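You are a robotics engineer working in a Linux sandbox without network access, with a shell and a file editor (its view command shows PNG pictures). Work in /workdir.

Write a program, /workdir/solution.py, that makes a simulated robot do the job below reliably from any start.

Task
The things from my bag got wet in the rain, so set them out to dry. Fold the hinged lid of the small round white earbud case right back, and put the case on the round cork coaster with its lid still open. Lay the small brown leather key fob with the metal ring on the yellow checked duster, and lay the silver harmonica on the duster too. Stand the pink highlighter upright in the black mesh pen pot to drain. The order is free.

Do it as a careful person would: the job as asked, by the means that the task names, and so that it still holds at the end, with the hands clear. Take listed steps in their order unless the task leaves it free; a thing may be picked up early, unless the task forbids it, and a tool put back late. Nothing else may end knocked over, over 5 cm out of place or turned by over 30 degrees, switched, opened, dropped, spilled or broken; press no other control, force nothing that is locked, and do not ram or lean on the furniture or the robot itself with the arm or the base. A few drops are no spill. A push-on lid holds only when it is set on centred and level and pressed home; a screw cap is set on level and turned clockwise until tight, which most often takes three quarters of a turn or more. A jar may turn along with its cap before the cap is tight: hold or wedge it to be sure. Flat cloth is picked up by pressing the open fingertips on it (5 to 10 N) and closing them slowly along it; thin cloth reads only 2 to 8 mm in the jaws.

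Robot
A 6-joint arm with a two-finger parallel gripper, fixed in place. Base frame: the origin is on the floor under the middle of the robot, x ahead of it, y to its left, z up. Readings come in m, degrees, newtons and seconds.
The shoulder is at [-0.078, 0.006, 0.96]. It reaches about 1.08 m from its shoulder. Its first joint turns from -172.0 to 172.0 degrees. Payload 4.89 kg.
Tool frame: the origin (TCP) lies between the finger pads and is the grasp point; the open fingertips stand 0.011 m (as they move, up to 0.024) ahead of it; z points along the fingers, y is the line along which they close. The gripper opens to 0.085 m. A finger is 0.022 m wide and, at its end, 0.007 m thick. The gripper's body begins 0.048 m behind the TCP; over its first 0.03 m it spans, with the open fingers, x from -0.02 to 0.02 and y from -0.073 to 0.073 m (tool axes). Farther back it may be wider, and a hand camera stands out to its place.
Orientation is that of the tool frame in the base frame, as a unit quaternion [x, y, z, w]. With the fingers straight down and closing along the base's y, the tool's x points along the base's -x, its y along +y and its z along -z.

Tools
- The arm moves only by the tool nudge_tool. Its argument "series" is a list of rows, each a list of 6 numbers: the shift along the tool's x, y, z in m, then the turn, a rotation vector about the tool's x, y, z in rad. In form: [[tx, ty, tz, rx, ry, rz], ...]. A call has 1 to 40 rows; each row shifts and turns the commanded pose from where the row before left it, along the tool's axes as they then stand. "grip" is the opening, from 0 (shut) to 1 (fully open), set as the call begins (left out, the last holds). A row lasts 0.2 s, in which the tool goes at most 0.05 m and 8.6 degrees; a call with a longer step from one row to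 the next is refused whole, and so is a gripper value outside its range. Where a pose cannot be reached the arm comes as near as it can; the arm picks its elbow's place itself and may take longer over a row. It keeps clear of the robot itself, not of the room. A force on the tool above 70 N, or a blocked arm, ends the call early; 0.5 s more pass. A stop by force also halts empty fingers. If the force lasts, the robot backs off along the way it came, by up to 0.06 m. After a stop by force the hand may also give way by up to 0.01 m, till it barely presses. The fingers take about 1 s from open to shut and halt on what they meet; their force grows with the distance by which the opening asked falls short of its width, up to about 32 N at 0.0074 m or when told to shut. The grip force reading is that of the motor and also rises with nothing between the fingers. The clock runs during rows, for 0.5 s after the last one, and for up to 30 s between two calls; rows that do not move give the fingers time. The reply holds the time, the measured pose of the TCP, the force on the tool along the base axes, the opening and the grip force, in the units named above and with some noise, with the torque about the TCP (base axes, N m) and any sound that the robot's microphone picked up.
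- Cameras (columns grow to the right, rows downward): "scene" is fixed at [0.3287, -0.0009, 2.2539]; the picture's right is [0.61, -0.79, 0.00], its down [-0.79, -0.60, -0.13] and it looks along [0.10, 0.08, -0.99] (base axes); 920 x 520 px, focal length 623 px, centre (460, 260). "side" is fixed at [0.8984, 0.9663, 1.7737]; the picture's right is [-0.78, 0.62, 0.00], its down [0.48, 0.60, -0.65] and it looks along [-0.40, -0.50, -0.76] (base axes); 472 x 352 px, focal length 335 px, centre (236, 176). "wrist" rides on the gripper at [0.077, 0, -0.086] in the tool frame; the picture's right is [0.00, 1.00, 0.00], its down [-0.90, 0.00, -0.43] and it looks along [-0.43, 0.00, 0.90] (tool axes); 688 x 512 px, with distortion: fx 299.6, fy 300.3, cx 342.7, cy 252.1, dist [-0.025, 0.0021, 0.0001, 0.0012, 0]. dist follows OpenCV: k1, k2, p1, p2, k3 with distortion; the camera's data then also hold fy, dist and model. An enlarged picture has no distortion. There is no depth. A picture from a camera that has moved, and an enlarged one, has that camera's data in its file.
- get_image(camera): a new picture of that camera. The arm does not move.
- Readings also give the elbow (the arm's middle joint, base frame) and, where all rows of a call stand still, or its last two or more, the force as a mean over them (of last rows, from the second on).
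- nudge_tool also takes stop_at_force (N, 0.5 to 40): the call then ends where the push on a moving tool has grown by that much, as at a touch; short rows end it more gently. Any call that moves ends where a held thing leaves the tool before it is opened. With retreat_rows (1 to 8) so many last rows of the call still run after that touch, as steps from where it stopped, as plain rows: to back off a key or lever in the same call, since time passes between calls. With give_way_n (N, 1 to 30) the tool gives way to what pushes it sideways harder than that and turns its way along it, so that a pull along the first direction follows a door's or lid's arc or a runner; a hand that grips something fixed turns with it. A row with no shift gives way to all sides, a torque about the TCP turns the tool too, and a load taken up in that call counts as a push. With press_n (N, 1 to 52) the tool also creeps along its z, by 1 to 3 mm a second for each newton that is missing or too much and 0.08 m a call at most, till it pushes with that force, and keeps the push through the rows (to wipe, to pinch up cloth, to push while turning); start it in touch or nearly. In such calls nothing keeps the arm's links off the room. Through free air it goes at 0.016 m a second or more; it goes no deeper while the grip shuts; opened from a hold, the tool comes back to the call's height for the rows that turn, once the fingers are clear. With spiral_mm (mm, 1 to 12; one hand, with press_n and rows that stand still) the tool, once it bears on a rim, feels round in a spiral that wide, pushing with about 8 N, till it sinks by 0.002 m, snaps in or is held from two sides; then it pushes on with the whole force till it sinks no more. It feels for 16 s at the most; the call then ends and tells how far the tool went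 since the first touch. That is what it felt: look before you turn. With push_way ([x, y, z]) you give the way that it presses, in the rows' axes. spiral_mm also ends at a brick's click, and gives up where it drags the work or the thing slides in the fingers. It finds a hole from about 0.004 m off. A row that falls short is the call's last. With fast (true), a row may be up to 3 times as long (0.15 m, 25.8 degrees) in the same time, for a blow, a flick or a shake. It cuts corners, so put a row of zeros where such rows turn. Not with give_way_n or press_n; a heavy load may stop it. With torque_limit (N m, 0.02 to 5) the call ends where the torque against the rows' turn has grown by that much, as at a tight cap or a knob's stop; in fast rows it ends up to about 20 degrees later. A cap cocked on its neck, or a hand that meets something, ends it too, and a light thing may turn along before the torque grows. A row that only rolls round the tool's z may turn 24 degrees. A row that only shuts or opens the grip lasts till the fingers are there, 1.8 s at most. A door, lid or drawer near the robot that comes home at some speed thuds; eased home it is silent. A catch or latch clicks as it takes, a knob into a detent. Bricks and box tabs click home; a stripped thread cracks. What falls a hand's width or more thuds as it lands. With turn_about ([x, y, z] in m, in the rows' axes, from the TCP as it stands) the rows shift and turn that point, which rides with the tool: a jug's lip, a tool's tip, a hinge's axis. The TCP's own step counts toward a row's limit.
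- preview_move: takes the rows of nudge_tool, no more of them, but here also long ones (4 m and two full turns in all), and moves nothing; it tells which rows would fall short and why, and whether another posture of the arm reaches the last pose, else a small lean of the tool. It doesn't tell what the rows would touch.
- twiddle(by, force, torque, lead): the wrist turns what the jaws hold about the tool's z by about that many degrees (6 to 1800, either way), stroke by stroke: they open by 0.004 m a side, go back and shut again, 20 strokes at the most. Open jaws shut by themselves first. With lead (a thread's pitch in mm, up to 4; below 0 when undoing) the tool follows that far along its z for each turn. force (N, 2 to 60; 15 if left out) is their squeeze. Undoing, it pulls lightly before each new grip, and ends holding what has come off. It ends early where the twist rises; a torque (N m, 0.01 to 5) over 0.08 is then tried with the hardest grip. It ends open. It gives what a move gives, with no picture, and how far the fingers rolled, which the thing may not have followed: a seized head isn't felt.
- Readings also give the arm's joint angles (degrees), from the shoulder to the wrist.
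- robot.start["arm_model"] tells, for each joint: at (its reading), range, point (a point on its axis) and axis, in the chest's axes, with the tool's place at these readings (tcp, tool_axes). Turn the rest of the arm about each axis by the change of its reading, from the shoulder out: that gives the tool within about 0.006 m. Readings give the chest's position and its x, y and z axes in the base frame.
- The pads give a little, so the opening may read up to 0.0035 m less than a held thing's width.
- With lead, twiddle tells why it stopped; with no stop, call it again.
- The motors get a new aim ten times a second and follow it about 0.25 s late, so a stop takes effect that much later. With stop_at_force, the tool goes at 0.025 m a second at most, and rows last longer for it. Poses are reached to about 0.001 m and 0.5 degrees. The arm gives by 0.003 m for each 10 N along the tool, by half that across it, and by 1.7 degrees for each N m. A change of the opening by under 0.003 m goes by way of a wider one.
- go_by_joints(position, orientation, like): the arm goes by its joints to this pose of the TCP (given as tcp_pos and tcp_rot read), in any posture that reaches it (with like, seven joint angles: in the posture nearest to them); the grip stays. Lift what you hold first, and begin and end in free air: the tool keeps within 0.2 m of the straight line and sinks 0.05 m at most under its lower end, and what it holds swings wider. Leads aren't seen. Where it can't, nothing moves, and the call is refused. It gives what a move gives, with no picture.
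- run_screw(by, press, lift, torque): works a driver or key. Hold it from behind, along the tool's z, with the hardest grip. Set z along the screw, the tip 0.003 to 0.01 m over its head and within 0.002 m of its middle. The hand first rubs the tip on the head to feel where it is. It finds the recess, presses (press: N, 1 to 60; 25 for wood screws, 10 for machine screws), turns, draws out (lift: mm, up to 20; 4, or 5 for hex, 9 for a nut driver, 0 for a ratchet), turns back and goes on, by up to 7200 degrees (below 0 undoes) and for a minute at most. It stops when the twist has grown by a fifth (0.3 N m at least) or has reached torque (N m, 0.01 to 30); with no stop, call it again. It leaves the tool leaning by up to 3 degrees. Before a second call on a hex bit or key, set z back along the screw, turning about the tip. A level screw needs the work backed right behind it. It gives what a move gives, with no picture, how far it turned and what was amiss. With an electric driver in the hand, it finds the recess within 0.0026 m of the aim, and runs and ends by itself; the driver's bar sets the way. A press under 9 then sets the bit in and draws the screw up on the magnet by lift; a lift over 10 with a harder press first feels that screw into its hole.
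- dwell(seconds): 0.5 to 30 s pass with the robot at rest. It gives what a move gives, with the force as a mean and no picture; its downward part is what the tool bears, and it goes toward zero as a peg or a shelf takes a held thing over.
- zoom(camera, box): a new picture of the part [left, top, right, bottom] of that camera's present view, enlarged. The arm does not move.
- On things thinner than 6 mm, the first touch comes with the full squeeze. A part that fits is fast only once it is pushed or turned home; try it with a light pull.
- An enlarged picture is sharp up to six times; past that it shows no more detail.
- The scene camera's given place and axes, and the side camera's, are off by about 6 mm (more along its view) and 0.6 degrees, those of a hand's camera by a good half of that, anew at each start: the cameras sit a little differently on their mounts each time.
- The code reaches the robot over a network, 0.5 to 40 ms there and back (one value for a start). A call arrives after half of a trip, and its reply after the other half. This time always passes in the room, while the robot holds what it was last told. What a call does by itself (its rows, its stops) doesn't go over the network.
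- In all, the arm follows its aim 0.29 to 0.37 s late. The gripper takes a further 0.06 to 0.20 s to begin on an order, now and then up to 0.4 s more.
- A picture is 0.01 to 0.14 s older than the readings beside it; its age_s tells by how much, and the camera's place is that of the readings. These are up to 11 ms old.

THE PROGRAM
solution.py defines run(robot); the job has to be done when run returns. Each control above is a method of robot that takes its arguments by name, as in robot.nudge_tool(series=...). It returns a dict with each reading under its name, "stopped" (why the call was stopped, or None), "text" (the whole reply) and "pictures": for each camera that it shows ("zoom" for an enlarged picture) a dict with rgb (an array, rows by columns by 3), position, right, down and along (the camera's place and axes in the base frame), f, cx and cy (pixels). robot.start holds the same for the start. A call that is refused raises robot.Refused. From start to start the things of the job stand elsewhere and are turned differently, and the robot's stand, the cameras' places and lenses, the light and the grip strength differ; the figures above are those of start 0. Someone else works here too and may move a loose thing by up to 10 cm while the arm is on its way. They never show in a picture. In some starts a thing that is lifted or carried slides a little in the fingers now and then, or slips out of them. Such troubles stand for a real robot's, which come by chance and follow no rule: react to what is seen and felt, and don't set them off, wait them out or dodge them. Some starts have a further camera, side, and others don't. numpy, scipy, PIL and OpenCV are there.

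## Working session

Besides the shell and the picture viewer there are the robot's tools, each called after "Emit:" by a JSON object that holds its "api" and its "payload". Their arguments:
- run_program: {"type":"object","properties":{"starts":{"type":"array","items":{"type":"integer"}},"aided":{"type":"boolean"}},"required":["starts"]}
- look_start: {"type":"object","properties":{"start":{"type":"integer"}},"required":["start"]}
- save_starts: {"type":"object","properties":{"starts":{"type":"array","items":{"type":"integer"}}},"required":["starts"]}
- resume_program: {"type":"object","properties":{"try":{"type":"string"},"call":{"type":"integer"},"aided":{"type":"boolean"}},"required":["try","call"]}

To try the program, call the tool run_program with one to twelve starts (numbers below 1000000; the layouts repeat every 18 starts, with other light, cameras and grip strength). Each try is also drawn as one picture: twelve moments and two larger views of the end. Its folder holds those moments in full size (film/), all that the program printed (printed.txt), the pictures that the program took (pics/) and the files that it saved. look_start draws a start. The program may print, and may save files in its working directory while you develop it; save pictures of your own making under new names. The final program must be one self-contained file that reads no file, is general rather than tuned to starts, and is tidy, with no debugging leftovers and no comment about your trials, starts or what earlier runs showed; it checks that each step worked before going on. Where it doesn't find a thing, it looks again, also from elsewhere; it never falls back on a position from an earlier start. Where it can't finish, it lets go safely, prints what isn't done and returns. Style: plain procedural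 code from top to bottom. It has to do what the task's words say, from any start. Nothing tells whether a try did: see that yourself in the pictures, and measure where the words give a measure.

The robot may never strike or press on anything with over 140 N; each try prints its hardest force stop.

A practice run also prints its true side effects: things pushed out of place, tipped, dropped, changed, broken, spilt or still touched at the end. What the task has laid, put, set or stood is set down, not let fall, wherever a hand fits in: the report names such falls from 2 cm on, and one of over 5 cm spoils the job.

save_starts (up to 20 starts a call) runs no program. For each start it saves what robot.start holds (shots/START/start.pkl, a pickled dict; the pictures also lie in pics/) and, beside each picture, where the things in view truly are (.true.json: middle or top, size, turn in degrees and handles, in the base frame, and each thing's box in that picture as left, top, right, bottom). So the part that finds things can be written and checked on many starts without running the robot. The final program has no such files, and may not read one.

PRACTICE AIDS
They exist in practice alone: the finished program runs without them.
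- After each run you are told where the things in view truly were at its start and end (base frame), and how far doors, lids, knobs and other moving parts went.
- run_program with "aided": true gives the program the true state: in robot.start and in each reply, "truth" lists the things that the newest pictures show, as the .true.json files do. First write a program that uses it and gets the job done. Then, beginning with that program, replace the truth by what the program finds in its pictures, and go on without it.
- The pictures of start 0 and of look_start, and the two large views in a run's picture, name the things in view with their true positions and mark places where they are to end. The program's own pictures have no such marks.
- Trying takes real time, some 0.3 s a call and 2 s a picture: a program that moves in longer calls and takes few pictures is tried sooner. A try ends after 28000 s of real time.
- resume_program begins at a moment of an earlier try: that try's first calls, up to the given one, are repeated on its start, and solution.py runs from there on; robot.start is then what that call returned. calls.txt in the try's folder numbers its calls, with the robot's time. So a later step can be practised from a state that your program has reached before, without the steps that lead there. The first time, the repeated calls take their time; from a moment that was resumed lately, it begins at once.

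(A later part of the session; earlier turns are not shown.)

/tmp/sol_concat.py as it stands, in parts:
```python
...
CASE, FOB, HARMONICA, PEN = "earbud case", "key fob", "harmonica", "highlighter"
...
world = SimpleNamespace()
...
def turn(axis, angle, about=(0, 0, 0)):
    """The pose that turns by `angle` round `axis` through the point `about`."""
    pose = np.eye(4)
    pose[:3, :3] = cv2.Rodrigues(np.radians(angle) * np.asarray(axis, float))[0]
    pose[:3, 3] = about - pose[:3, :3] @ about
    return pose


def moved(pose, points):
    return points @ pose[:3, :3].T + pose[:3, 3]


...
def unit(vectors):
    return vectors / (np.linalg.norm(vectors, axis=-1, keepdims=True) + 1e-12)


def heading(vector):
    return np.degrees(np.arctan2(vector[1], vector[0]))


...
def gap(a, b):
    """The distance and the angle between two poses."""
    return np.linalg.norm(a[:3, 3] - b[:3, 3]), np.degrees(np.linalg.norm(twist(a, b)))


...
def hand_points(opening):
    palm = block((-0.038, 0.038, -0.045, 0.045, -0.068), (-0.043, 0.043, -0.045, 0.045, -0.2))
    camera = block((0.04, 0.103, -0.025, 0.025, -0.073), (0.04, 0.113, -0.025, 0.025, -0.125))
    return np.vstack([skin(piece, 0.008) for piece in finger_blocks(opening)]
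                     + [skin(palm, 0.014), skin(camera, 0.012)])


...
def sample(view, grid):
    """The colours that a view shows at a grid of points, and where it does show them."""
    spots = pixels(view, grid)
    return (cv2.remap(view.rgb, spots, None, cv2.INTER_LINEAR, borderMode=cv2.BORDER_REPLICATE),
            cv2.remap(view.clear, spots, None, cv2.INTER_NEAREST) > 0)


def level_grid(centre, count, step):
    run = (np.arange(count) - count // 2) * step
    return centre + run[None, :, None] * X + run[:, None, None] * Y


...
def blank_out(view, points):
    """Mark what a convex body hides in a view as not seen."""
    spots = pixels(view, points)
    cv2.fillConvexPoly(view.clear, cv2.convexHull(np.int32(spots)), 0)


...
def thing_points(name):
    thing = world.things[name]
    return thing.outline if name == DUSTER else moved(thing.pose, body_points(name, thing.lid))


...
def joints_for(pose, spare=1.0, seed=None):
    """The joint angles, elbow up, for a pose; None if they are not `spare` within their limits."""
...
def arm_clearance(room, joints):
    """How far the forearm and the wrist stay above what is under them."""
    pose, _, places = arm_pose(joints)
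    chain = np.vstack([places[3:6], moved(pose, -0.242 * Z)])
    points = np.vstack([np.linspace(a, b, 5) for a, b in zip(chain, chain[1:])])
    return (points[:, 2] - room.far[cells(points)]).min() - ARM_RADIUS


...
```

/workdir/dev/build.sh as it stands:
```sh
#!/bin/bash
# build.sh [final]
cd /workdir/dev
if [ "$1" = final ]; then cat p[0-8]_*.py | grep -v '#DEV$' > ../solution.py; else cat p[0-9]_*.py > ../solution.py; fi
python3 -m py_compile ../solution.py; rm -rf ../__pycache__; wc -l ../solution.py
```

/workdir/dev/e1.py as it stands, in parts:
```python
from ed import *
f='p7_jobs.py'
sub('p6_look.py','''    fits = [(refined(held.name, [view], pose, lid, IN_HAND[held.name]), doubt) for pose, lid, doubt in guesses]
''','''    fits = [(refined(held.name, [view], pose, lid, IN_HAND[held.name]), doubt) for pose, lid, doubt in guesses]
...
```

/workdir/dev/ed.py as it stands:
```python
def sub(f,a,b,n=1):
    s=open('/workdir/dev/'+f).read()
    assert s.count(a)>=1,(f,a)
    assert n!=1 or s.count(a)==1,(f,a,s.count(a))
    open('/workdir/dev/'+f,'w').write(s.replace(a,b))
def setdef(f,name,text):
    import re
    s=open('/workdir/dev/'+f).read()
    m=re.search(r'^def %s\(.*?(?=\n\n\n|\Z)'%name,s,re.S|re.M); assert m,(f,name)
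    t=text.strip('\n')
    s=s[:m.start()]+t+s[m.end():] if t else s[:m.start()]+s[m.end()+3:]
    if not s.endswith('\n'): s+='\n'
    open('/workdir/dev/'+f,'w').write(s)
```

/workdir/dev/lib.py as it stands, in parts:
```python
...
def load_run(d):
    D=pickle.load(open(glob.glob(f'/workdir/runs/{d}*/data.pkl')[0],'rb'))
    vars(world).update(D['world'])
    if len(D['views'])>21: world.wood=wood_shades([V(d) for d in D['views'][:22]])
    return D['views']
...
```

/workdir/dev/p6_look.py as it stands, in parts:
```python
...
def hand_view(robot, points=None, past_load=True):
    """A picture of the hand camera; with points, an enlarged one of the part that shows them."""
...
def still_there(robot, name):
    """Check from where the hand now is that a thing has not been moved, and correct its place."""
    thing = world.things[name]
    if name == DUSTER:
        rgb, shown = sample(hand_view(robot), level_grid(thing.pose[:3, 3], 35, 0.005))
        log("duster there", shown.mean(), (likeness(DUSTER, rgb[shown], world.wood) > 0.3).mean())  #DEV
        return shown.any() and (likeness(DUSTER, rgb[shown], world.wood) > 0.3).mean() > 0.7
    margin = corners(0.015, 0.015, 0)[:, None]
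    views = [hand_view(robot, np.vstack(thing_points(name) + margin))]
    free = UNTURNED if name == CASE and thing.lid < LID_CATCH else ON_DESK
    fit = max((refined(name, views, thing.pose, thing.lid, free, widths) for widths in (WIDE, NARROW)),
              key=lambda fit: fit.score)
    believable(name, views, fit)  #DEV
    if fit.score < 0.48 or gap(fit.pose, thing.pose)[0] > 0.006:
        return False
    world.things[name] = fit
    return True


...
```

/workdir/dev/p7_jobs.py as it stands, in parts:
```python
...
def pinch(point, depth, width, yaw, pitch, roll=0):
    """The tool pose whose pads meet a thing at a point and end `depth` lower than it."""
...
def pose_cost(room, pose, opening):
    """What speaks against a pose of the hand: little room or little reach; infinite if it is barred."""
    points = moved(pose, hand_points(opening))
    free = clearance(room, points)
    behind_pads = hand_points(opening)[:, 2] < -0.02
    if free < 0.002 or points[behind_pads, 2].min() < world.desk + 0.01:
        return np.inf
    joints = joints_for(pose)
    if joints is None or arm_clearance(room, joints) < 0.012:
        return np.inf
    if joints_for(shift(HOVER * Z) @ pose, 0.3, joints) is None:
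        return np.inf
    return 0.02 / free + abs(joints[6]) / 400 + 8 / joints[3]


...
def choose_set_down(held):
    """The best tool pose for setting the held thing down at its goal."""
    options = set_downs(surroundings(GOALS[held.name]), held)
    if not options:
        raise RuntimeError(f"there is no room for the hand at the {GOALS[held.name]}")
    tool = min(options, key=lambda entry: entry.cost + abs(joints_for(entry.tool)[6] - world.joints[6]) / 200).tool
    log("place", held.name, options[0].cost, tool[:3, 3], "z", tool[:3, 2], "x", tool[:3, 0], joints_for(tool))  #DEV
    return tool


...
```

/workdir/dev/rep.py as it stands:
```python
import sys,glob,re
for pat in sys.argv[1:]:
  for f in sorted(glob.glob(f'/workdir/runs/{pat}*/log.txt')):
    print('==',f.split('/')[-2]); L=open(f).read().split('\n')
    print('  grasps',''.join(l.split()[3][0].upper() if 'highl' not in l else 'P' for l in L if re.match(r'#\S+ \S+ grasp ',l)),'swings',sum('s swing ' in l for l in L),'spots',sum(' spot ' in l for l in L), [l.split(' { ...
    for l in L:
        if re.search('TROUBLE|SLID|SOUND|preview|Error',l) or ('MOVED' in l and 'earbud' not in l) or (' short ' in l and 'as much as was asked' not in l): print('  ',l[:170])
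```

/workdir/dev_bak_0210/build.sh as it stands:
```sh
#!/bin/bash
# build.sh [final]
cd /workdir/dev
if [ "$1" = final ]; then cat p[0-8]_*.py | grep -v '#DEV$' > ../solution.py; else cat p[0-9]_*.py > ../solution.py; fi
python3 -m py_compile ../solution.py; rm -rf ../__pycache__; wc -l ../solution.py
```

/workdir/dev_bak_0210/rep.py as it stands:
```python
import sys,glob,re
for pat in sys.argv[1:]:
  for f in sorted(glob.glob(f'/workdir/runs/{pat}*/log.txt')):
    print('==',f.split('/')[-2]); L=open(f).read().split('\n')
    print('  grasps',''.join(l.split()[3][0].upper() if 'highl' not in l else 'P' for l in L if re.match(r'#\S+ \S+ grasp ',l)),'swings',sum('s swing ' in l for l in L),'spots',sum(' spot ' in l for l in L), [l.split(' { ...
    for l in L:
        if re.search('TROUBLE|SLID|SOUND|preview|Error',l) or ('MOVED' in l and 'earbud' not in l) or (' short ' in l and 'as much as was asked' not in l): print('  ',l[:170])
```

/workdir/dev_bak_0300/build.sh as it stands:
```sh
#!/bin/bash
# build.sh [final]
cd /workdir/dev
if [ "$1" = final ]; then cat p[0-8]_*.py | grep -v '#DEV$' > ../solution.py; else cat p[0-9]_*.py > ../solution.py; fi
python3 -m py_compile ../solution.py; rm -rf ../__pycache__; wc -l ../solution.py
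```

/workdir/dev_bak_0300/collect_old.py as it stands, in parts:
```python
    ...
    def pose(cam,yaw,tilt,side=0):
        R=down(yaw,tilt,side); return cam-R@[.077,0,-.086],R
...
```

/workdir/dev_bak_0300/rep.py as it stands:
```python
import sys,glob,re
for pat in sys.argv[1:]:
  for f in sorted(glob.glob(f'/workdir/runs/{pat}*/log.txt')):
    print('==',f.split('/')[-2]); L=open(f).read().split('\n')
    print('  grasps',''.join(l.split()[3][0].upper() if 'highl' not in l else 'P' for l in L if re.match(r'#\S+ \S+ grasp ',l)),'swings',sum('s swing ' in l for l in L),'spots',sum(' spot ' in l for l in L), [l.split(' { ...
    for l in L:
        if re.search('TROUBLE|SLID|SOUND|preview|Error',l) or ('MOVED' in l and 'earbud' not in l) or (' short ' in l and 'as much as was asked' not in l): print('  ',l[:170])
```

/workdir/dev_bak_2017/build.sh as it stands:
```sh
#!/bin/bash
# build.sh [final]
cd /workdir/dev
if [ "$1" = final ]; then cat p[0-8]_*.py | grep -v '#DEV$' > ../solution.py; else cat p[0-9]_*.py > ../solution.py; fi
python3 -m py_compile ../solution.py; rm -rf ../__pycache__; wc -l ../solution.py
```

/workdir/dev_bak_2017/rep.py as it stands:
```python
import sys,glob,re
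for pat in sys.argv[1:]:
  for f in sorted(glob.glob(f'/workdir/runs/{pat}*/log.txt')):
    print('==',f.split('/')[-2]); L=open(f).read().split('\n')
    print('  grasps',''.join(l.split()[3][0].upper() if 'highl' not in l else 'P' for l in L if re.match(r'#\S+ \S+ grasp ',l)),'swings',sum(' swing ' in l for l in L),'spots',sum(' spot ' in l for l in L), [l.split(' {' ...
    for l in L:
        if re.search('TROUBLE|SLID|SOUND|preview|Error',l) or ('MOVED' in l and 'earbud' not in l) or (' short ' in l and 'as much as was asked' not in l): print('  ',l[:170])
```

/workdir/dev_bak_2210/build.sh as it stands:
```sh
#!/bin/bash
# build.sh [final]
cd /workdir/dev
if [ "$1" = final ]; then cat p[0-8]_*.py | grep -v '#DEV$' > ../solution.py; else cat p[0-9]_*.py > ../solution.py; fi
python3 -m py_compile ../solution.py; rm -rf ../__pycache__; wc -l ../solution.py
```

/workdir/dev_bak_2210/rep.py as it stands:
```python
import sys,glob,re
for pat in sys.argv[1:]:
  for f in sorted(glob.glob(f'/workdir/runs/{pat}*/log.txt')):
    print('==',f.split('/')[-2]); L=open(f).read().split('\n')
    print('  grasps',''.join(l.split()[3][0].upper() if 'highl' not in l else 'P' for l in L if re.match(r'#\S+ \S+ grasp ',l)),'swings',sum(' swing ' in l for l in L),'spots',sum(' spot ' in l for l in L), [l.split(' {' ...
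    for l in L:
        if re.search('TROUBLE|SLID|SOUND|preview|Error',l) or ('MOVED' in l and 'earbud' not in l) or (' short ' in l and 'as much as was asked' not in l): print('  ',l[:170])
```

Emit:
{"api": "run_program", "payload": {"starts": [79,80,81,82,83,84], "aided": true}}

```text
start 79: the program ran to its end; ended at 741 s after 498 calls; force stops 0; side effects: none; picture: runs/043_start79/film.png
truly, at the start (base frame, m): earbud case lid middle [0.332, 0.757, 0.796], turned to 29.7 degrees (shut 0.0, open 105.0); earbud case middle [0.326, 0.756, 0.767], turned -84.0 degrees; coaster middle [0.471, 0.402, 0.753], turned 98.0 degrees; key fob middle [0.498, 0.831, 0.756], turned -47.0 degrees; duster middle [0.449, 0.225, 0.751], its own corners [[0.338, 0.105, 0.751], [0.553, 0.11, 0.753], [0.551, 0.329, 0.753], [0.336, 0.325, 0.752]], 100% lying open; harmonica middle [0.541, 0.542, 0.76], turned 52.0 degrees; highlighter middle [0.452, 0.595, 0.758], turned -109.0 degrees; pen pot middle [0.683, 0.511, 0.799], turned -74.0 degrees; microphone fader middle [0.628, 0.388, 0.802], slid to 0.0 (shut 0.0, open 0.06); keyboard fader middle [0.628, 0.344, 0.802], slid to 0.0 (shut 0.0, open 0.06); computer fader middle [0.628, 0.3, 0.802], slid to 0.0 (shut 0.0, open 0.06); main fader middle [0.628, 0.238, 0.802], slid to 0.0 (shut 0.0, open 0.06)
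truly, at the end (base frame, m): earbud case lid middle [0.495, 0.4, 0.799], turned to 104.9 degrees (shut 0.0, open 105.0); earbud case middle [0.464, 0.405, 0.77], turned -99.0 degrees; coaster middle [0.471, 0.402, 0.753], turned 97.0 degrees; key fob middle [0.423, 0.272, 0.754], turned -152.0 degrees; duster middle [0.449, 0.225, 0.751], its own corners [[0.338, 0.105, 0.751], [0.553, 0.11, 0.753], [0.551, 0.329, 0.753], [0.336, 0.326, 0.752]], 100% lying open; harmonica middle [0.459, 0.187, 0.761], turned 15.0 degrees; highlighter middle [0.686, 0.512, 0.815], turned -55.0 degrees; pen pot middle [0.683, 0.511, 0.799], turned -73.0 degrees; microphone fader middle [0.628, 0.388, 0.802], slid to 0.0 (shut 0.0, open 0.06); keyboard fader middle [0.628, 0.344, 0.802], slid to 0.0 (shut 0.0, open 0.06); computer fader middle [0.628, 0.3, 0.802], slid to 0.0 (shut 0.0, open 0.06); main fader middle [0.628, 0.238, 0.802], slid to 0.0 (shut 0.0, open 0.06); microphone gain knob middle [0.742, 0.388, 0.803], turned to -135.0 degrees (shut -135.0, open 135.0); keyboard gain knob middle [0.742, 0.344, 0.803], turned to -135.0 degrees (shut -135.0, open 135.0); computer gain knob middle [0.742, 0.3, 0.803], turned to -135.0 degrees (shut -135.0, open 135.0); mixer middle [0.72, 0.31, 0.772], turned -90.0 degrees
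truly, parts that move: earbud case lid turns from 0 (shut) to 105 (open) degrees: 29.7 at the start, 29 to 105 on the way, 104.9 at the end; microphone fader slides from 0 (shut) to 60 (open) mm: 0 at the start, 0 to 0 on the way, 0 at the end; keyboard fader slides from 0 (shut) to 60 (open) mm: 0 at the start, 0 to 0 on the way, 0 at the end; computer fader slides from 0 (shut) to 60 (open) mm: 0 at the start, 0 to 0 on the way, 0 at the end; main fader slides from 0 (shut) to 60 (open) mm: 0 at the start, 0 to 0 on the way, 0 at the end; G5 piano key turns from 0 (shut) to 3 (open) degrees: -0 at the start, -0 to -0 on the way, -0 at the end; F5 piano key turns from 0 (shut) to 3 (open) degrees: -0 at the start, -0 to -0 on the way, -0 at the end; A5 piano key turns from 0 (shut) to 3 (open) degrees: -0 at the start, -0 to -0 on the way, -0 at the end

start 80: the program ran to its end; ended at 736 s after 492 calls; force stops 0; side effects: none; picture: runs/043_start80/film.png
truly, at the start (base frame, m): earbud case lid middle [0.283, 0.933, 0.796], turned to 29.7 degrees (shut 0.0, open 105.0); earbud case middle [0.281, 0.927, 0.767], turned -23.0 degrees; coaster middle [0.417, 0.523, 0.753], turned 61.0 degrees; key fob middle [0.495, 0.905, 0.756], turned -89.0 degrees; duster middle [0.449, 0.275, 0.751], its own corners [[0.338, 0.155, 0.751], [0.553, 0.16, 0.753], [0.551, 0.379, 0.753], [0.336, 0.375, 0.752]], 100% lying open; harmonica middle [0.574, 0.631, 0.76], turned -9.0 degrees; highlighter middle [0.412, 0.629, 0.758], turned -3.0 degrees; pen pot middle [0.54, 0.5, 0.799], turned 0.0 degrees; microphone fader middle [0.628, 0.438, 0.802], slid to 0.0 (shut 0.0, open 0.06); keyboard fader middle [0.628, 0.394, 0.802], slid to 0.0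 (shut 0.0, open 0.06); computer fader middle [0.628, 0.35, 0.802], slid to 0.0 (shut 0.0, open 0.06); main fader middle [0.628, 0.288, 0.802], slid to 0.0 (shut 0.0, open 0.06)
truly, at the end (base frame, m): earbud case lid middle [0.419, 0.547, 0.799], turned to 105.0 degrees (shut 0.0, open 105.0); earbud case middle [0.419, 0.516, 0.77], turned 0.0 degrees; coaster middle [0.417, 0.523, 0.753], turned 61.0 degrees; key fob middle [0.451, 0.246, 0.754], turned 180.0 degrees; duster middle [0.448, 0.275, 0.751], its own corners [[0.338, 0.155, 0.751], [0.553, 0.16, 0.753], [0.551, 0.379, 0.753], [0.336, 0.375, 0.752]], 100% lying open; harmonica middle [0.45, 0.316, 0.761], turned 0.0 degrees; highlighter middle [0.54, 0.499, 0.815], turned 117.0 degrees; pen pot middle [0.54, 0.5, 0.799], turned 0.0 degrees; microphone fader middle [0.628, 0.438, 0.802], slid to 0.0 (shut 0.0, open 0.06); keyboard fader middle [0.628, 0.394, 0.802], slid to 0.0 (shut 0.0, open 0.06); computer fader middle [0.628, 0.35, 0.802], slid to 0.0 (shut 0.0, open 0.06); microphone gain knob middle [0.742, 0.438, 0.803], turned to -135.0 degrees (shut -135.0, open 135.0); main fader middle [0.628, 0.288, 0.802], slid to 0.0 (shut 0.0, open 0.06); keyboard gain knob middle [0.742, 0.394, 0.803], turned to -135.0 degrees (shut -135.0, open 135.0); memory stick middle [0.674, 0.675, 0.754], turned 20.0 degrees; computer gain knob middle [0.742, 0.35, 0.803], turned to -135.0 degrees (shut -135.0, open 135.0)
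truly, parts that move: earbud case lid turns from 0 (shut) to 105 (open) degrees: 29.7 at the start, 29.2 to 105 on the way, 105 at the end; microphone fader slides from 0 (shut) to 60 (open) mm: 0 at the start, 0 to 0 on the way, 0 at the end; keyboard fader slides from 0 (shut) to 60 (open) mm: 0 at the start, 0 to 0 on the way, 0 at the end; computer fader slides from 0 (shut) to 60 (open) mm: 0 at the start, 0 to 0 on the way, 0 at the end; main fader slides from 0 (shut) to 60 (open) mm: 0 at the start, 0 to 0 on the way, 0 at the end; right arrow key slides from 0 (shut) to 4 (open) mm: -0 at the start, -0 to -0 on the way, -0 at the end; G5 piano key turns from 0 (shut) to 3 (open) degrees: -0 at the start, -0 to -0 on the way, -0 at the end; A5 piano key turns from 0 (shut) to 3 (open) degrees: -0 at the start, -0 to -0 on the way, -0 at the end

start 81: the program ran to its end; ended at 817 s after 530 calls; force stops 0; side effects: none; picture: runs/043_start81/film.png
truly, at the start (base frame, m): earbud case lid middle [0.279, 0.919, 0.796], turned to 29.7 degrees (shut 0.0, open 105.0); earbud case middle [0.284, 0.916, 0.767], turned 61.0 degrees; coaster middle [0.422, 0.549, 0.753], turned -83.0 degrees; key fob middle [0.509, 0.861, 0.756], turned -154.0 degrees; duster middle [0.449, 0.275, 0.751], its own corners [[0.338, 0.155, 0.751], [0.553, 0.16, 0.753], [0.551, 0.379, 0.753], [0.336, 0.375, 0.752]], 100% lying open; harmonica middle [0.554, 0.672, 0.76], turned -150.0 degrees; highlighter middle [0.476, 0.441, 0.758], turned -158.0 degrees; pen pot middle [0.64, 0.561, 0.799], turned -137.0 degrees; right arrow key middle [-0.182, 0.707, 0.777], slid to -0.0 (shut 0.0, open 0.004); down arrow key middle [-0.201, 0.707, 0.777],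 slid to -0.0 (shut 0.0, open 0.004); up arrow key middle [-0.202, 0.725, 0.778], slid to -0.0 (shut 0.0, open 0.004); left arrow key middle [-0.22, 0.706, 0.777], slid to -0.0 (shut 0.0, open 0.004); PgDn key middle [-0.183, 0.763, 0.781], slid to -0.0 (shut 0.0, open 0.004); right Ctrl key middle [-0.246, 0.706, 0.777], slid to -0.0 (shut 0.0, open 0.004); End key middle [-0.202, 0.763, 0.781], slid to -0.0 (shut 0.0, open 0.004); PgUp key middle [-0.184, 0.782, 0.783], slid to -0.0 (shut 0.0, open 0.004)
truly, at the end (base frame, m): earbud case lid middle [0.41, 0.571, 0.799], turned to 104.9 degrees (shut 0.0, open 105.0); earbud case middle [0.425, 0.544, 0.77], turned 30.0 degrees; coaster middle [0.422, 0.549, 0.753], turned -83.0 degrees; key fob middle [0.435, 0.33, 0.754], turned -165.0 degrees; duster middle [0.449, 0.275, 0.751], its own corners [[0.338, 0.155, 0.751], [0.553, 0.16, 0.753], [0.551, 0.379, 0.753], [0.336, 0.375, 0.752]], 100% lying open; harmonica middle [0.448, 0.234, 0.761], turned -180.0 degrees; highlighter middle [0.64, 0.565, 0.815], turned 49.0 degrees; pen pot middle [0.64, 0.561, 0.799], turned -137.0 degrees; microphone fader middle [0.628, 0.438, 0.802], slid to 0.0 (shut 0.0, open 0.06); keyboard fader middle [0.628, 0.394, 0.802], slid to 0.0 (shut 0.0, open 0.06); computer fader middle [0.628, 0.35, 0.802], slid to 0.0 (shut 0.0, open 0.06); microphone gain knob middle [0.742, 0.438, 0.803], turned to -135.0 degrees (shut -135.0, open 135.0); memory stick middle [0.674, 0.675, 0.754], turned 20.0 degrees; keyboard gain knob middle [0.742, 0.394, 0.803], turned to -135.0 degrees (shut -135.0, open 135.0); main fader middle [0.628, 0.288, 0.802], slid to 0.0 (shut 0.0, open 0.06); microphone middle [0.82, 0.615, 0.865], turned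 -90.0 degrees
truly, parts that move: earbud case lid turns from 0 (shut) to 105 (open) degrees: 29.7 at the start, 28.7 to 105 on the way, 104.9 at the end; right arrow key slides from 0 (shut) to 4 (open) mm: -0 at the start, -0 to -0 on the way, -0 at the end; down arrow key slides from 0 (shut) to 4 (open) mm: -0 at the start, -0 to -0 on the way, -0 at the end; up arrow key slides from 0 (shut) to 4 (open) mm: -0 at the start, -0 to -0 on the way, -0 at the end; left arrow key slides from 0 (shut) to 4 (open) mm: -0 at the start, -0 to -0 on the way, -0 at the end; PgDn key slides from 0 (shut) to 4 (open) mm: -0 at the start, -0 to -0 on the way, -0 at the end; right Ctrl key slides from 0 (shut) to 4 (open) mm: -0 at the start, -0 to -0 on the way, -0 at the end; End key slides from 0 (shut) to 4 (open) mm: -0 at the start, -0 to -0 on the way, -0 at the end

start 82: the program ran to its end; ended at 667 s after 471 calls; force stops 0; side effects: none; picture: runs/043_start82/film.png
truly, at the start (base frame, m): earbud case lid middle [0.334, 0.726, 0.796], turned to 29.7 degrees (shut 0.0, open 105.0); earbud case middle [0.329, 0.729, 0.767], turned -119.0 degrees; coaster middle [0.354, 0.413, 0.753], turned 108.0 degrees; key fob middle [0.428, 0.736, 0.756], turned 100.0 degrees; duster middle [0.449, 0.225, 0.751], its own corners [[0.338, 0.105, 0.751], [0.553, 0.11, 0.753], [0.551, 0.329, 0.753], [0.336, 0.325, 0.752]], 100% lying open; harmonica middle [0.694, 0.534, 0.76], turned 166.0 degrees; highlighter middle [0.43, 0.548, 0.758], turned 19.0 degrees; pen pot middle [0.518, 0.443, 0.799], turned 178.0 degrees; B5 piano key middle [0.048, 0.85, 0.805], turned to -0.0 degrees (shut 0.0, open 3.0); C6 piano key middle [0.068, 0.859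, 0.805], turned to -0.0 degrees (shut 0.0, open 3.0); A5 piano key middle [0.022, 0.85, 0.805], turned to -0.0 degrees (shut 0.0, open 3.0); G5 piano key middle [-0.003, 0.849, 0.805], turned to -0.0 degrees (shut 0.0, open 3.0); F5 piano key middle [-0.028, 0.847, 0.804], turned to -0.0 degrees (shut 0.0, open 3.0); A sharp 5 piano key middle [0.036, 0.878, 0.809], turned to -0.0 degrees (shut 0.0, open 3.0); G sharp 5 piano key middle [0.009, 0.877, 0.809], turned to -0.0 degrees (shut 0.0, open 3.0); E5 piano key middle [-0.046, 0.848, 0.804], turned to -0.0 degrees (shut 0.0, open 3.0)
truly, at the end (base frame, m): earbud case lid middle [0.377, 0.4, 0.799], turned to 105.0 degrees (shut 0.0, open 105.0); earbud case middle [0.35, 0.414, 0.77], turned -118.0 degrees; coaster middle [0.354, 0.413, 0.753], turned 108.0 degrees; key fob middle [0.442, 0.197, 0.754], turned 164.0 degrees; duster middle [0.449, 0.225, 0.751], its own corners [[0.338, 0.105, 0.751], [0.554, 0.11, 0.753], [0.551, 0.329, 0.753], [0.336, 0.325, 0.752]], 100% lying open; harmonica middle [0.469, 0.26, 0.761], turned 150.0 degrees; highlighter middle [0.518, 0.444, 0.815], turned 36.0 degrees; pen pot middle [0.518, 0.443, 0.799], turned 178.0 degrees; microphone fader middle [0.628, 0.388, 0.802], slid to 0.0 (shut 0.0, open 0.06); keyboard fader middle [0.628, 0.344, 0.802], slid to 0.0 (shut 0.0, open 0.06); computer fader middle [0.628, 0.3, 0.802], slid to 0.0 (shut 0.0, open 0.06); main fader middle [0.628, 0.238, 0.802], slid to 0.0 (shut 0.0, open 0.06); microphone gain knob middle [0.742, 0.388, 0.803], turned to -135.0 degrees (shut -135.0, open 135.0); keyboard gain knob middle [0.742, 0.344, 0.803], turned to -135.0 degrees (shut -135.0, open 135.0); mixer middle [0.72, 0.31,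 0.772], turned -90.0 degrees; computer gain knob middle [0.742, 0.3, 0.803], turned to -135.0 degrees (shut -135.0, open 135.0)
truly, parts that move: earbud case lid turns from 0 (shut) to 105 (open) degrees: 29.7 at the start, 29.6 to 105 on the way, 105 at the end; B5 piano key turns from 0 (shut) to 3 (open) degrees: -0 at the start, -0 to -0 on the way, -0 at the end; C6 piano key turns from 0 (shut) to 3 (open) degrees: -0 at the start, -0 to -0 on the way, -0 at the end; A5 piano key turns from 0 (shut) to 3 (open) degrees: -0 at the start, -0 to -0 on the way, -0 at the end; G5 piano key turns from 0 (shut) to 3 (open) degrees: -0 at the start, -0 to -0 on the way, -0 at the end; F5 piano key turns from 0 (shut) to 3 (open) degrees: -0 at the start, -0 to -0 on the way, -0 at the end; A sharp 5 piano key turns from 0 (shut) to 3 (open) degrees: -0 at the start, -0 to -0 on the way, -0 at the end; G sharp 5 piano key turns from 0 (shut) to 3 (open) degrees: -0 at the start, -0 to -0 on the way, -0 at the end

start 83: the program ran to its end; ended at 744 s after 511 calls; force stops 0; side effects: none; picture: runs/043_start83/film.png
truly, at the start (base frame, m): earbud case lid middle [0.326, 0.814, 0.796], turned to 29.7 degrees (shut 0.0, open 105.0); earbud case middle [0.324, 0.808, 0.767], turned -23.0 degrees; coaster middle [0.38, 0.439, 0.753], turned 150.0 degrees; key fob middle [0.307, 0.653, 0.756], turned 28.0 degrees; duster middle [0.449, 0.175, 0.751], its own corners [[0.338, 0.055, 0.751], [0.553, 0.06, 0.753], [0.551, 0.279, 0.753], [0.336, 0.275, 0.752]], 100% lying open; harmonica middle [0.665, 0.448, 0.76], turned 166.0 degrees; highlighter middle [0.387, 0.546, 0.758], turned 17.0 degrees; pen pot middle [0.553, 0.465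, 0.799], turned -4.0 degrees; B5 piano key middle [0.048, 0.8, 0.805], turned to -0.0 degrees (shut 0.0, open 3.0); A5 piano key middle [0.022, 0.8, 0.805], turned to -0.0 degrees (shut 0.0, open 3.0); C6 piano key middle [0.068, 0.809, 0.805], turned to -0.0 degrees (shut 0.0, open 3.0); G5 piano key middle [-0.003, 0.799, 0.805], turned to -0.0 degrees (shut 0.0, open 3.0); F5 piano key middle [-0.028, 0.797, 0.804], turned to -0.0 degrees (shut 0.0, open 3.0); A sharp 5 piano key middle [0.036, 0.828, 0.809], turned to -0.0 degrees (shut 0.0, open 3.0); G sharp 5 piano key middle [0.009, 0.827, 0.809], turned to -0.0 degrees (shut 0.0, open 3.0); E5 piano key middle [-0.046, 0.798, 0.804], turned to -0.0 degrees (shut 0.0, open 3.0)
truly, at the end (base frame, m): earbud case lid middle [0.374, 0.457, 0.799], turned to 104.9 degrees (shut 0.0, open 105.0); earbud case middle [0.381, 0.427, 0.77], turned 13.0 degrees; coaster middle [0.381, 0.439, 0.753], turned 150.0 degrees; key fob middle [0.406, 0.15, 0.754], turned -59.0 degrees; duster middle [0.449, 0.174, 0.751], its own corners [[0.339, 0.054, 0.751], [0.554, 0.06, 0.753], [0.551, 0.279, 0.753], [0.336, 0.275, 0.752]], 100% lying open; harmonica middle [0.491, 0.173, 0.761], turned 89.0 degrees; highlighter middle [0.551, 0.467, 0.815], turned 19.0 degrees; pen pot middle [0.552, 0.465, 0.799], turned -4.0 degrees; microphone fader middle [0.628, 0.338, 0.802], slid to 0.0 (shut 0.0, open 0.06); keyboard fader middle [0.628, 0.294, 0.802], slid to 0.0 (shut 0.0, open 0.06); computer fader middle [0.628, 0.25, 0.802], slid to 0.0 (shut 0.0, open 0.06); main fader middle [0.628, 0.188, 0.802], slid to 0.0 (shut 0.0, open 0.06); microphone gain knob middle [0.742, 0.338, 0.803], turned to -135.0 degrees (shut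 -135.0, open 135.0); memory stick middle [0.674, 0.575, 0.754], turned 20.0 degrees; keyboard gain knob middle [0.742, 0.294, 0.803], turned to -135.0 degrees (shut -135.0, open 135.0); mixer middle [0.72, 0.26, 0.772], turned -90.0 degrees
truly, parts that move: earbud case lid turns from 0 (shut) to 105 (open) degrees: 29.7 at the start, 28.9 to 105 on the way, 104.9 at the end; B5 piano key turns from 0 (shut) to 3 (open) degrees: -0 at the start, -0 to -0 on the way, -0 at the end; A5 piano key turns from 0 (shut) to 3 (open) degrees: -0 at the start, -0 to -0 on the way, -0 at the end; C6 piano key turns from 0 (shut) to 3 (open) degrees: -0 at the start, -0 to -0 on the way, -0 at the end; G5 piano key turns from 0 (shut) to 3 (open) degrees: -0 at the start, -0 to -0 on the way, -0 at the end; F5 piano key turns from 0 (shut) to 3 (open) degrees: -0 at the start, -0 to -0 on the way, -0 at the end; A sharp 5 piano key turns from 0 (shut) to 3 (open) degrees: -0 at the start, -0 to -0 on the way, -0 at the end; G sharp 5 piano key turns from 0 (shut) to 3 (open) degrees: -0 at the start, -0 to -0 on the way, -0 at the end

start 84: the program ran to its end; ended at 731 s after 513 calls; force stops 0; side effects: none; picture: runs/043_start84/film.png
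truly, at the start (base frame, m): earbud case lid middle [0.282, 0.784, 0.796], turned to 29.7 degrees (shut 0.0, open 105.0); earbud case middle [0.283, 0.79, 0.767], turned 169.0 degrees; coaster middle [0.407, 0.464, 0.753], turned 168.0 degrees; key fob middle [0.389, 0.747, 0.756], turned 26.0 degrees; duster middle [0.499, 0.275, 0.751], its own corners [[0.388, 0.155, 0.751], [0.603, 0.16, 0.753], [0.601, 0.379, 0.753], [0.386, 0.375, 0.752]], 100% lying open; harmonica middle [0.608, 0.646, 0.76], turned 132.0 degrees; highlighter middle [0.486, 0.584, 0.758], turned -177.0 degrees; pen pot middle [0.657, 0.534, 0.799], turned -69.0 degrees
truly, at the end (base frame, m): earbud case lid middle [0.39, 0.445, 0.799], turned to 104.9 degrees (shut 0.0, open 105.0); earbud case middle [0.411, 0.467, 0.77], turned 136.0 degrees; coaster middle [0.408, 0.464, 0.753], turned 168.0 degrees; key fob middle [0.472, 0.228, 0.754], turned -32.0 degrees; duster middle [0.499, 0.275, 0.751], its own corners [[0.388, 0.155, 0.751], [0.604, 0.16, 0.753], [0.601, 0.379, 0.753], [0.386, 0.375, 0.752]], 100% lying open; harmonica middle [0.497, 0.314, 0.761], turned 180.0 degrees; highlighter middle [0.656, 0.533, 0.815], turned 124.0 degrees; pen pot middle [0.657, 0.534, 0.799], turned -69.0 degrees; microphone fader middle [0.678, 0.438, 0.802], slid to 0.0 (shut 0.0, open 0.06); keyboard fader middle [0.678, 0.394, 0.802], slid to 0.0 (shut 0.0, open 0.06); computer fader middle [0.678, 0.35, 0.802], slid to 0.0 (shut 0.0, open 0.06); main fader middle [0.678, 0.288, 0.802], slid to 0.0 (shut 0.0, open 0.06); microphone gain knob middle [0.792, 0.438, 0.803], turned to -135.0 degrees (shut -135.0, open 135.0); keyboard gain knob middle [0.792, 0.394, 0.803], turned to -135.0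 degrees (shut -135.0, open 135.0); mixer middle [0.77, 0.36, 0.772], turned -90.0 degrees; computer gain knob middle [0.792, 0.35, 0.803], turned to -135.0 degrees (shut -135.0, open 135.0)
truly, parts that move: earbud case lid turns from 0 (shut) to 105 (open) degrees: 29.7 at the start, 28.8 to 105 on the way, 104.9 at the end; right arrow key slides from 0 (shut) to 4 (open) mm: -0 at the start, -0 to -0 on the way, -0 at the end; PgDn key slides from 0 (shut) to 4 (open) mm: -0 at the start, -0 to -0 on the way, -0 at the end; up arrow key slides from 0 (shut) to 4 (open) mm: -0 at the start, -0 to -0 on the way, -0 at the end; PgUp key slides from 0 (shut) to 4 (open) mm: -0 at the start, -0 to -0 on the way, -0 at the end; End key slides from 0 (shut) to 4 (open) mm: -0 at the start, -0 to -0 on the way, -0 at the end; Pause key slides from 0 (shut) to 4 (open) mm: -0 at the start, -0 to -0 on the way, -0 at the end; Home key slides from 0 (shut) to 4 (open) mm: -0 at the start, -0 to -0 on the way, -0 at the end
```

```bash
cd /workdir/dev; python3 rep.py 043
```

```text
== 043_start79
  grasps HKKPE swings 2 spots 23 ['#498 741s cpu 270.5 undone']
   #210 312s MOVED key fob [0.498, 0.831, 0.756] -47 [0.521, 0.882, 0.756] -55 1 last seen 209 tcp [0.5079,0.8382,0.8462]
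   #212 313s TROUBLE key fob RuntimeError('the key fob is no longer where it was seen')
   #326 526s sits earbud case ('SLID', (np.float64(0.0011826764423153895), np.float64(2.6456202422299193))) ERR [-0.5,-0.1,0.7] -3.7 tilt 2 lid 29.7
== 043_start80
  grasps HKKPE swings 2 spots 19 ['#492 736s cpu 260.1 undone']
   #218 342s short stopped in row 11: the held thing left the tool; the commanded pose is now the measured one True 0.4546 67.92 [0.1, -0.1, 1.8] []
   #218 342s TROUBLE key fob RuntimeError('the arm was stopped on its way')
== 043_start81
  grasps HKKKPE swings 2 spots 19 ['#530 817s cpu 274 undone']
   #212 327s TROUBLE key fob RuntimeError('the key fob is no longer where it was seen')
   #250 390s TROUBLE key fob RuntimeError('the duster is no longer where it was seen')
== 043_start82
  grasps HKPE swings 2 spots 18 ['#471 666s cpu 240.9 undone']
== 043_start83
  grasps HKKPE swings 2 spots 20 ['#511 744s cpu 253.3 undone']
   #216 325s TROUBLE key fob RuntimeError('there is no room for the hand at the duster')
== 043_start84
  grasps HHKPE swings 2 spots 23 ['#513 731s cpu 256.1 undone']
   #186 276s short stopped in row 9: the held thing left the tool; the commanded pose is now the measured one True 0.2785 29.22 [0.4, -0.2, 0.8] []
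   #186 276s TROUBLE harmonica RuntimeError('the arm was stopped on its way')
   #300 437s sits highlighter ('SLID', (np.float64(0.0015281482097669482), np.float64(3.49337706741949))) ERR [0.7,-1.9,-0.3] 12.3 tilt 93
   #305 444s SOUND heard: thud
   #305 444s short stopped in row 11: the held thing left the tool; the commanded pose is now the measured one True 0.0019 0.3164 [-0.4, -0.3, 0.3] ['heard: thud']
   #305 444s TROUBLE highlighter RuntimeError('the highlighter slipped out of the fingers')
```

```bash
cd /workdir/dev; f(){ grep -v " spot " /workdir/runs/$1/log.txt | sed 's/stopped in row.*got//' | awk -v a=$2 -v b=$3 '{n=substr($1,2)+0; if(n>=a&&n<=b)print}' | cut -c1-230; }; f 043_start81 203 295; echo; f 043_start83 207 260; echo; f 043_start84 296 322
```

```text
#206 304s fit harmonica [0.4464,0.2322,0.7607] -178.5 lean 0 lid 0 around 0.00 score 0.73 colour 0.76 ERR [-1.6,-1.8,-0.3] 1.5 tilt 0
#206 304s grasp key fob 3.655 open 0.062 [0.5151,0.8448,0.7744] z [-0.1649,0.6213,-0.766] y [-0.9665,-0.2566,0.0] [45.5,70.9,0.0,46.3,140.3,56.4,-52.3] 0.01642
#209 321s fit key fob [0.5123,0.852,0.7537] -153.6 lean 0 lid 0 around 0.50 score 0.63 colour 0.71 ERR [-2.4,2.7,-2.3] 0.4 tilt 1
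#210 326s short  True 0.008095 0.3289 [0.5, 0.2, 1.0] []
#210 326s touch True 0.002041 3.581e-05
#212 327s fit key fob [0.5094,0.8573,0.7537] -155.7 lean 0 lid 0 around 0.44 score 0.53 colour 0.53 ERR [-5.3,8.0,-2.3] -1.7 tilt 1
#212 327s TROUBLE key fob RuntimeError('the key fob is no longer where it was seen')
#224 344s duster 0.04682 [0.4493,0.2757,0.752]
#236 357s fit key fob [0.5134,0.8499,0.7546] -153.7 lean 0 lid 0 around 0.42 score 0.63 colour 0.78 ERR [-1.3,0.6,-1.4] 0.3 tilt 1
#236 357s grasp key fob 3.835 open 0.062 [0.5136,0.8458,0.7759] z [-0.0223,0.5442,-0.8387] y [-0.9992,-0.0409,0.0] [48.2,69.1,0.0,47.5,141.5,67.7,-39.2] 0.02303
#239 370s fit key fob [0.5131,0.8507,0.7546] -153.8 lean 0 lid 0 around 0.49 score 0.65 colour 0.74 ERR [-1.6,1.4,-1.4] 0.2 tilt 1
#240 375s short  True 0.007224 0.2206 [-0.7, -0.1, 1.0] []
#240 375s touch True 0.001074 5.293e-05
#242 376s fit key fob [0.5126,0.8537,0.7546] -154 lean 0 lid 0 around 0.53 score 0.60 colour 0.62 ERR [-2.1,4.4,-1.4] 0.0 tilt 1
#244 379s width 0.047
#245 381s place key fob 4.4 [0.4241,0.2963,0.7775] z [-0.1989,0.505,-0.8399] x [0.3023,-0.7836,-0.5428] [5.5,22.4,0.0,132.5,144.7,58.5,-108.6]
#248 389s duster there 0.7788 0.8249
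#250 390s duster there 0.698 0.6854
#250 390s TROUBLE key fob RuntimeError('the duster is no longer where it was seen')
#255 403s short  True 0.0278 0.3582 [0.7, 0.4, 0.9] []
#269 423s duster 0.04683 [0.4492,0.2755,0.752]
#281 436s fit key fob [0.5104,0.8476,0.7582] -153.2 lean 0 lid 0 around 0.42 score 0.63 colour 0.77 ERR [-1.3,-0.7,2.2] 0.8 tilt 1
#281 436s grasp key fob 3.196 open 0.062 [0.5112,0.8459,0.7795] z [-0.1833,0.3631,-0.9135] y [-0.8927,-0.4506,0.0] [48.3,76.2,0.0,25.1,110.6,67.8,-66.6] 0.01047
#284 449s fit key fob [0.5119,0.8476,0.7582] -153.6 lean 0 lid 0 around 0.47 score 0.64 colour 0.66 ERR [0.2,-0.7,2.2] 0.4 tilt 1
#285 454s short  True 0.003829 0.3856 [0.0, 0.0, 0.7] []
#285 454s touch True -0.002449 -1.327e-05
#287 455s fit key fob [0.5126,0.8457,0.7582] -153.3 lean 0 lid 0 around 0.56 score 0.60 colour 0.54 ERR [0.9,-2.6,2.2] 0.7 tilt 1
#289 458s width 0.0459
#290 459s place key fob 3.933 [0.4389,0.314,0.7744] z [-0.1043,0.394,-0.9132] x [0.2375,-0.8818,-0.4075] [11.5,23.3,0.0,130.8,152.6,66.0,-93.9]
#293 469s duster there 0.6996 0.8366
#295 471s duster there 0.6327 0.7806

#207 301s fit harmonica [0.4902,0.1718,0.7611] 89.02 lean 0 lid 0 around 0.00 score 0.71 colour 0.77 ERR [-0.8,-1.2,0.1] 0.0 tilt 0
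#207 301s grasp key fob 1.305 open 0.062 [0.3002,0.6647,0.7773] z [0.0965,-0.1842,-0.9781] y [-0.8858,-0.4641,0.0] [62.6,46.7,0.0,78.5,118.2,99.8,-54.5] 0.03
#210 314s fit key fob [0.3014,0.6631,0.7567] 28.28 lean 0 lid 0 around 0.05 score 0.68 colour 0.73 ERR [0.5,-1.4,0.7] 0.3 tilt 1
#211 319s short  True 0.005218 0.1631 [1.1, -0.2, 0.4] []
#211 319s touch True -0.001055 -3.273e-05
#213 320s fit key fob [0.3009,0.6629,0.7567] 27.7 lean 0 lid 0 around 0.06 score 0.67 colour 0.70 ERR [-0.0,-1.6,0.7] -0.3 tilt 1
#215 324s width 0.0459
#216 325s TROUBLE key fob RuntimeError('there is no room for the hand at the duster')
#221 332s short  True 0.02732 2.999e-15 [0.7, 0.3, 0.6] []
#235 352s duster 0.04661 [0.4506,0.1753,0.752]
#247 365s fit key fob [0.301,0.6621,0.7558] 27.17 lean 0 lid 0 around 0.05 score 0.68 colour 0.80 ERR [0.1,-1.4,-0.2] -0.8 tilt 1
#247 365s grasp key fob 1.304 open 0.062 [0.3003,0.6635,0.7764] z [0.0949,-0.185,-0.9781] y [-0.8897,-0.4566,0.0] [62.5,46.6,0.0,78.7,118.3,99.8,-54.1] 0.03
#250 373s fit key fob [0.3012,0.6619,0.7558] 28.13 lean 0 lid 0 around 0.05 score 0.68 colour 0.75 ERR [0.3,-1.5,-0.2] 0.1 tilt 1
#251 378s short  True 0.006045 0.1721 [0.3, 0.2, 1.7] []
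#251 378s touch True -3.796e-05 -0.0001012
#253 380s fit key fob [0.301,0.662,0.7558] 27.4 lean 0 lid 0 around 0.06 score 0.66 colour 0.73 ERR [0.1,-1.4,-0.2] -0.6 tilt 1
#255 382s width 0.046
#256 384s place key fob 4.027 [0.4178,0.1565,0.7763] z [-0.1787,-0.1093,-0.9778] x [-0.8405,-0.4997,0.2094] [6.8,16.3,0.0,132.6,137.9,95.0,-23.5]
#259 393s duster there 0.5935 0.7331

#297 429s in hand highlighter 0.7153 0 []
#297 429s sits highlighter False ERR [0.8,-0.3,0.4] 0.1 tilt 1
#297 429s place highlighter 0.7528 [0.6648,0.5193,0.8598] z [-0.3545,0.6107,-0.708] x [0.3526,-0.614,-0.7062] [18.4,50.2,0.0,67.3,106.0,46.3,-106.1]
#300 437s in hand highlighter 0.6761 0 [(np.float64(0.74), np.float64(0.94))]
#300 437s sits highlighter ('SLID', (np.float64(0.0015281482097669482), np.float64(3.49337706741949))) ERR [0.7,-1.9,-0.3] 12.3 tilt 93
#300 437s place highlighter 0.7544 [0.6637,0.5201,0.8608] z [-0.3326,0.5721,-0.7498] x [0.3734,-0.6502,-0.6617] [19.3,49.5,0.0,67.3,107.4,49.5,-104.1]
#303 440s in hand highlighter 0.6997 0 []
#303 440s sits highlighter False ERR [1.2,0.2,-0.5] 115.1 tilt 90
#304 440s fit pen pot [0.6588,0.5339,0.7504] -28.03 lean 0 lid 0 around 0.30 score 0.65 colour 0.92 ERR [1.8,-0.1,0.4] 0.0 tilt 0
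#305 444s SOUND heard: thud
#305 444s short stopped in row 11: the held thing left the tool; the commanded pose is now the measured one True 0.0019 0.3164 [-0.4, -0.3, 0.3] ['heard: thud']
#305 444s TROUBLE highlighter RuntimeError('the highlighter slipped out of the fingers')
#320 458s fit pen pot [0.6562,0.5334,0.75] -0.7698 lean 0 lid 0 around 0.48 score 0.72 colour 0.79 ERR [-0.8,-0.6,0.0] 0.0 tilt 0
```

```bash
cd /workdir/dev; cat > /tmp/e.py <<'E'
from ed import *
sub('p6_look.py','''        rgb, shown = sample(hand_view(robot), level_grid(thing.pose[:3, 3], 35, 0.005))
''','''        view = hand_view(robot)
        for other in world.things.keys() & world.handled & {FOB, HARMONICA}:
            blank_out(view, thing_points(other))
        rgb, shown = sample(view, level_grid(thing.pose[:3, 3], 35, 0.005))
''')
sub('p6_look.py','''    if fit.score < 0.48 or gap(fit.pose, thing.pose)[0] > 0.006:
''','''    aside = np.cross((fit.pose - thing.pose)[:3, 3], unit(thing.pose[:3, 3] - views[0].eye))
    if fit.score < 0.48 or np.linalg.norm(aside) > 0.0055:
''')
sub('p7_jobs.py','''    joints = joints_for(pose)
    if joints is None or arm_clearance(room, joints) < 0.012:''','''    joints = joints_for(pose, 0.6 if world.held else 1)
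    if joints is None or arm_clearance(room, joints) < 0.012:''')
sub('p7_jobs.py','''abs(joints_for(entry.tool)[6] - world.joints[6]) / 200).tool''','''abs(joints_for(entry.tool, 0)[6] - world.joints[6]) / 200).tool''')
E
python3 - < /tmp/e.py; cat > /tmp/e.py <<'E'
from lib import *
D=load_run('032_start60')
print(world.base, world.arm['range'], world.things.get(FOB))
T=D[-1]['truth']; print(T[FOB])
world.failed_grasps=[]; world.held=None
P=world.things[FOB].pose
b=heading(P[:3,3]-world.base); print(b,np.linalg.norm((P[:3,3]-world.base)[:2]), heading(P[:3,0]))
for pitch in (0,20,33,42,50,60,70):
  out=[]
  for flip,s in ((0,1),(0,-1),(180,1),(180,-1)):
    best=0
    for r in np.arange(.9,1.25,.005):
        p=np.r_[world.base[:2],.755]+turn(Z,b)[:3,0]*r
        t=pinch(p,.003,.046,b+flip+15,s*pitch)
        if joints_for(t) is not None: best=r; low=moved(t,hand_points(.06))[hand_points(.06)[:,2]<-.02,2].min()-.75
    out.append((flip,s,round(best,3),round(low,3) if best else 0))
  print(pitch,out)
E
python3 - < /tmp/e.py | sed 's/np.float64//g'
```

```text
[0.0599 0.0001 0.9599] [[-170.0, 170.0], [-95.0, 112.0], [0.0, 0.0], [2.0, 164.0], [-66.0, 273.0], [-170.0, 170.0], [-175.0, 175.0]] namespace(pose=array([[ 0.8149,  0.5796,  0.    ,  0.4917],
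       [-0.5796,  0.8149,  0.    ,  0.9967],
       [ 0.    ,  0.    ,  1.    ,  0.7543],
       [ 0.    ,  0.    ,  0.    ,  1.    ]]), lid=(0.0), score=(0.6936302097502997), matched=(342.383234197592))
{'name': 'key fob', 'centre': [0.483, 0.985, 0.756], 'size': [0.046, 0.053, 0.008], 'yaw': -36.0, 'tilt': 1, 'foot_top_z': [0.751, 0.76], 'call': 782}
66.57352333235998 1.0861804226070284 -35.4235240558746
0 [(0, 1, (0.91), (0.044)), (0, -1, (0.91), (0.044)), (180, 1, (0.91), (0.044)), (180, -1, (0.91), (0.044))]
20 [(0, 1, (0.99), (0.041)), (0, -1, 0, 0), (180, 1, 0, 0), (180, -1, (0.99), (0.041))]
33 [(0, 1, (1.03), (0.036)), (0, -1, 0, 0), (180, 1, 0, 0), (180, -1, (1.03), (0.031))]
42 [(0, 1, (1.05), (0.031)), (0, -1, 0, 0), (180, 1, 0, 0), (180, -1, (1.05), (0.011))]
50 [(0, 1, (1.06), (0.027)), (0, -1, 0, 0), (180, 1, 0, 0), (180, -1, (1.06), (-0.008))]
60 [(0, 1, (1.065), (0.02)), (0, -1, 0, 0), (180, 1, 0, 0), (180, -1, (1.065), (-0.03))]
70 [(0, 1, 0, 0), (0, -1, 0, 0), (180, 1, 0, 0), (180, -1, (1.055), (-0.052))]
```

```bash
cd /workdir/dev; ./build.sh
```

```text
1737 ../solution.py
```

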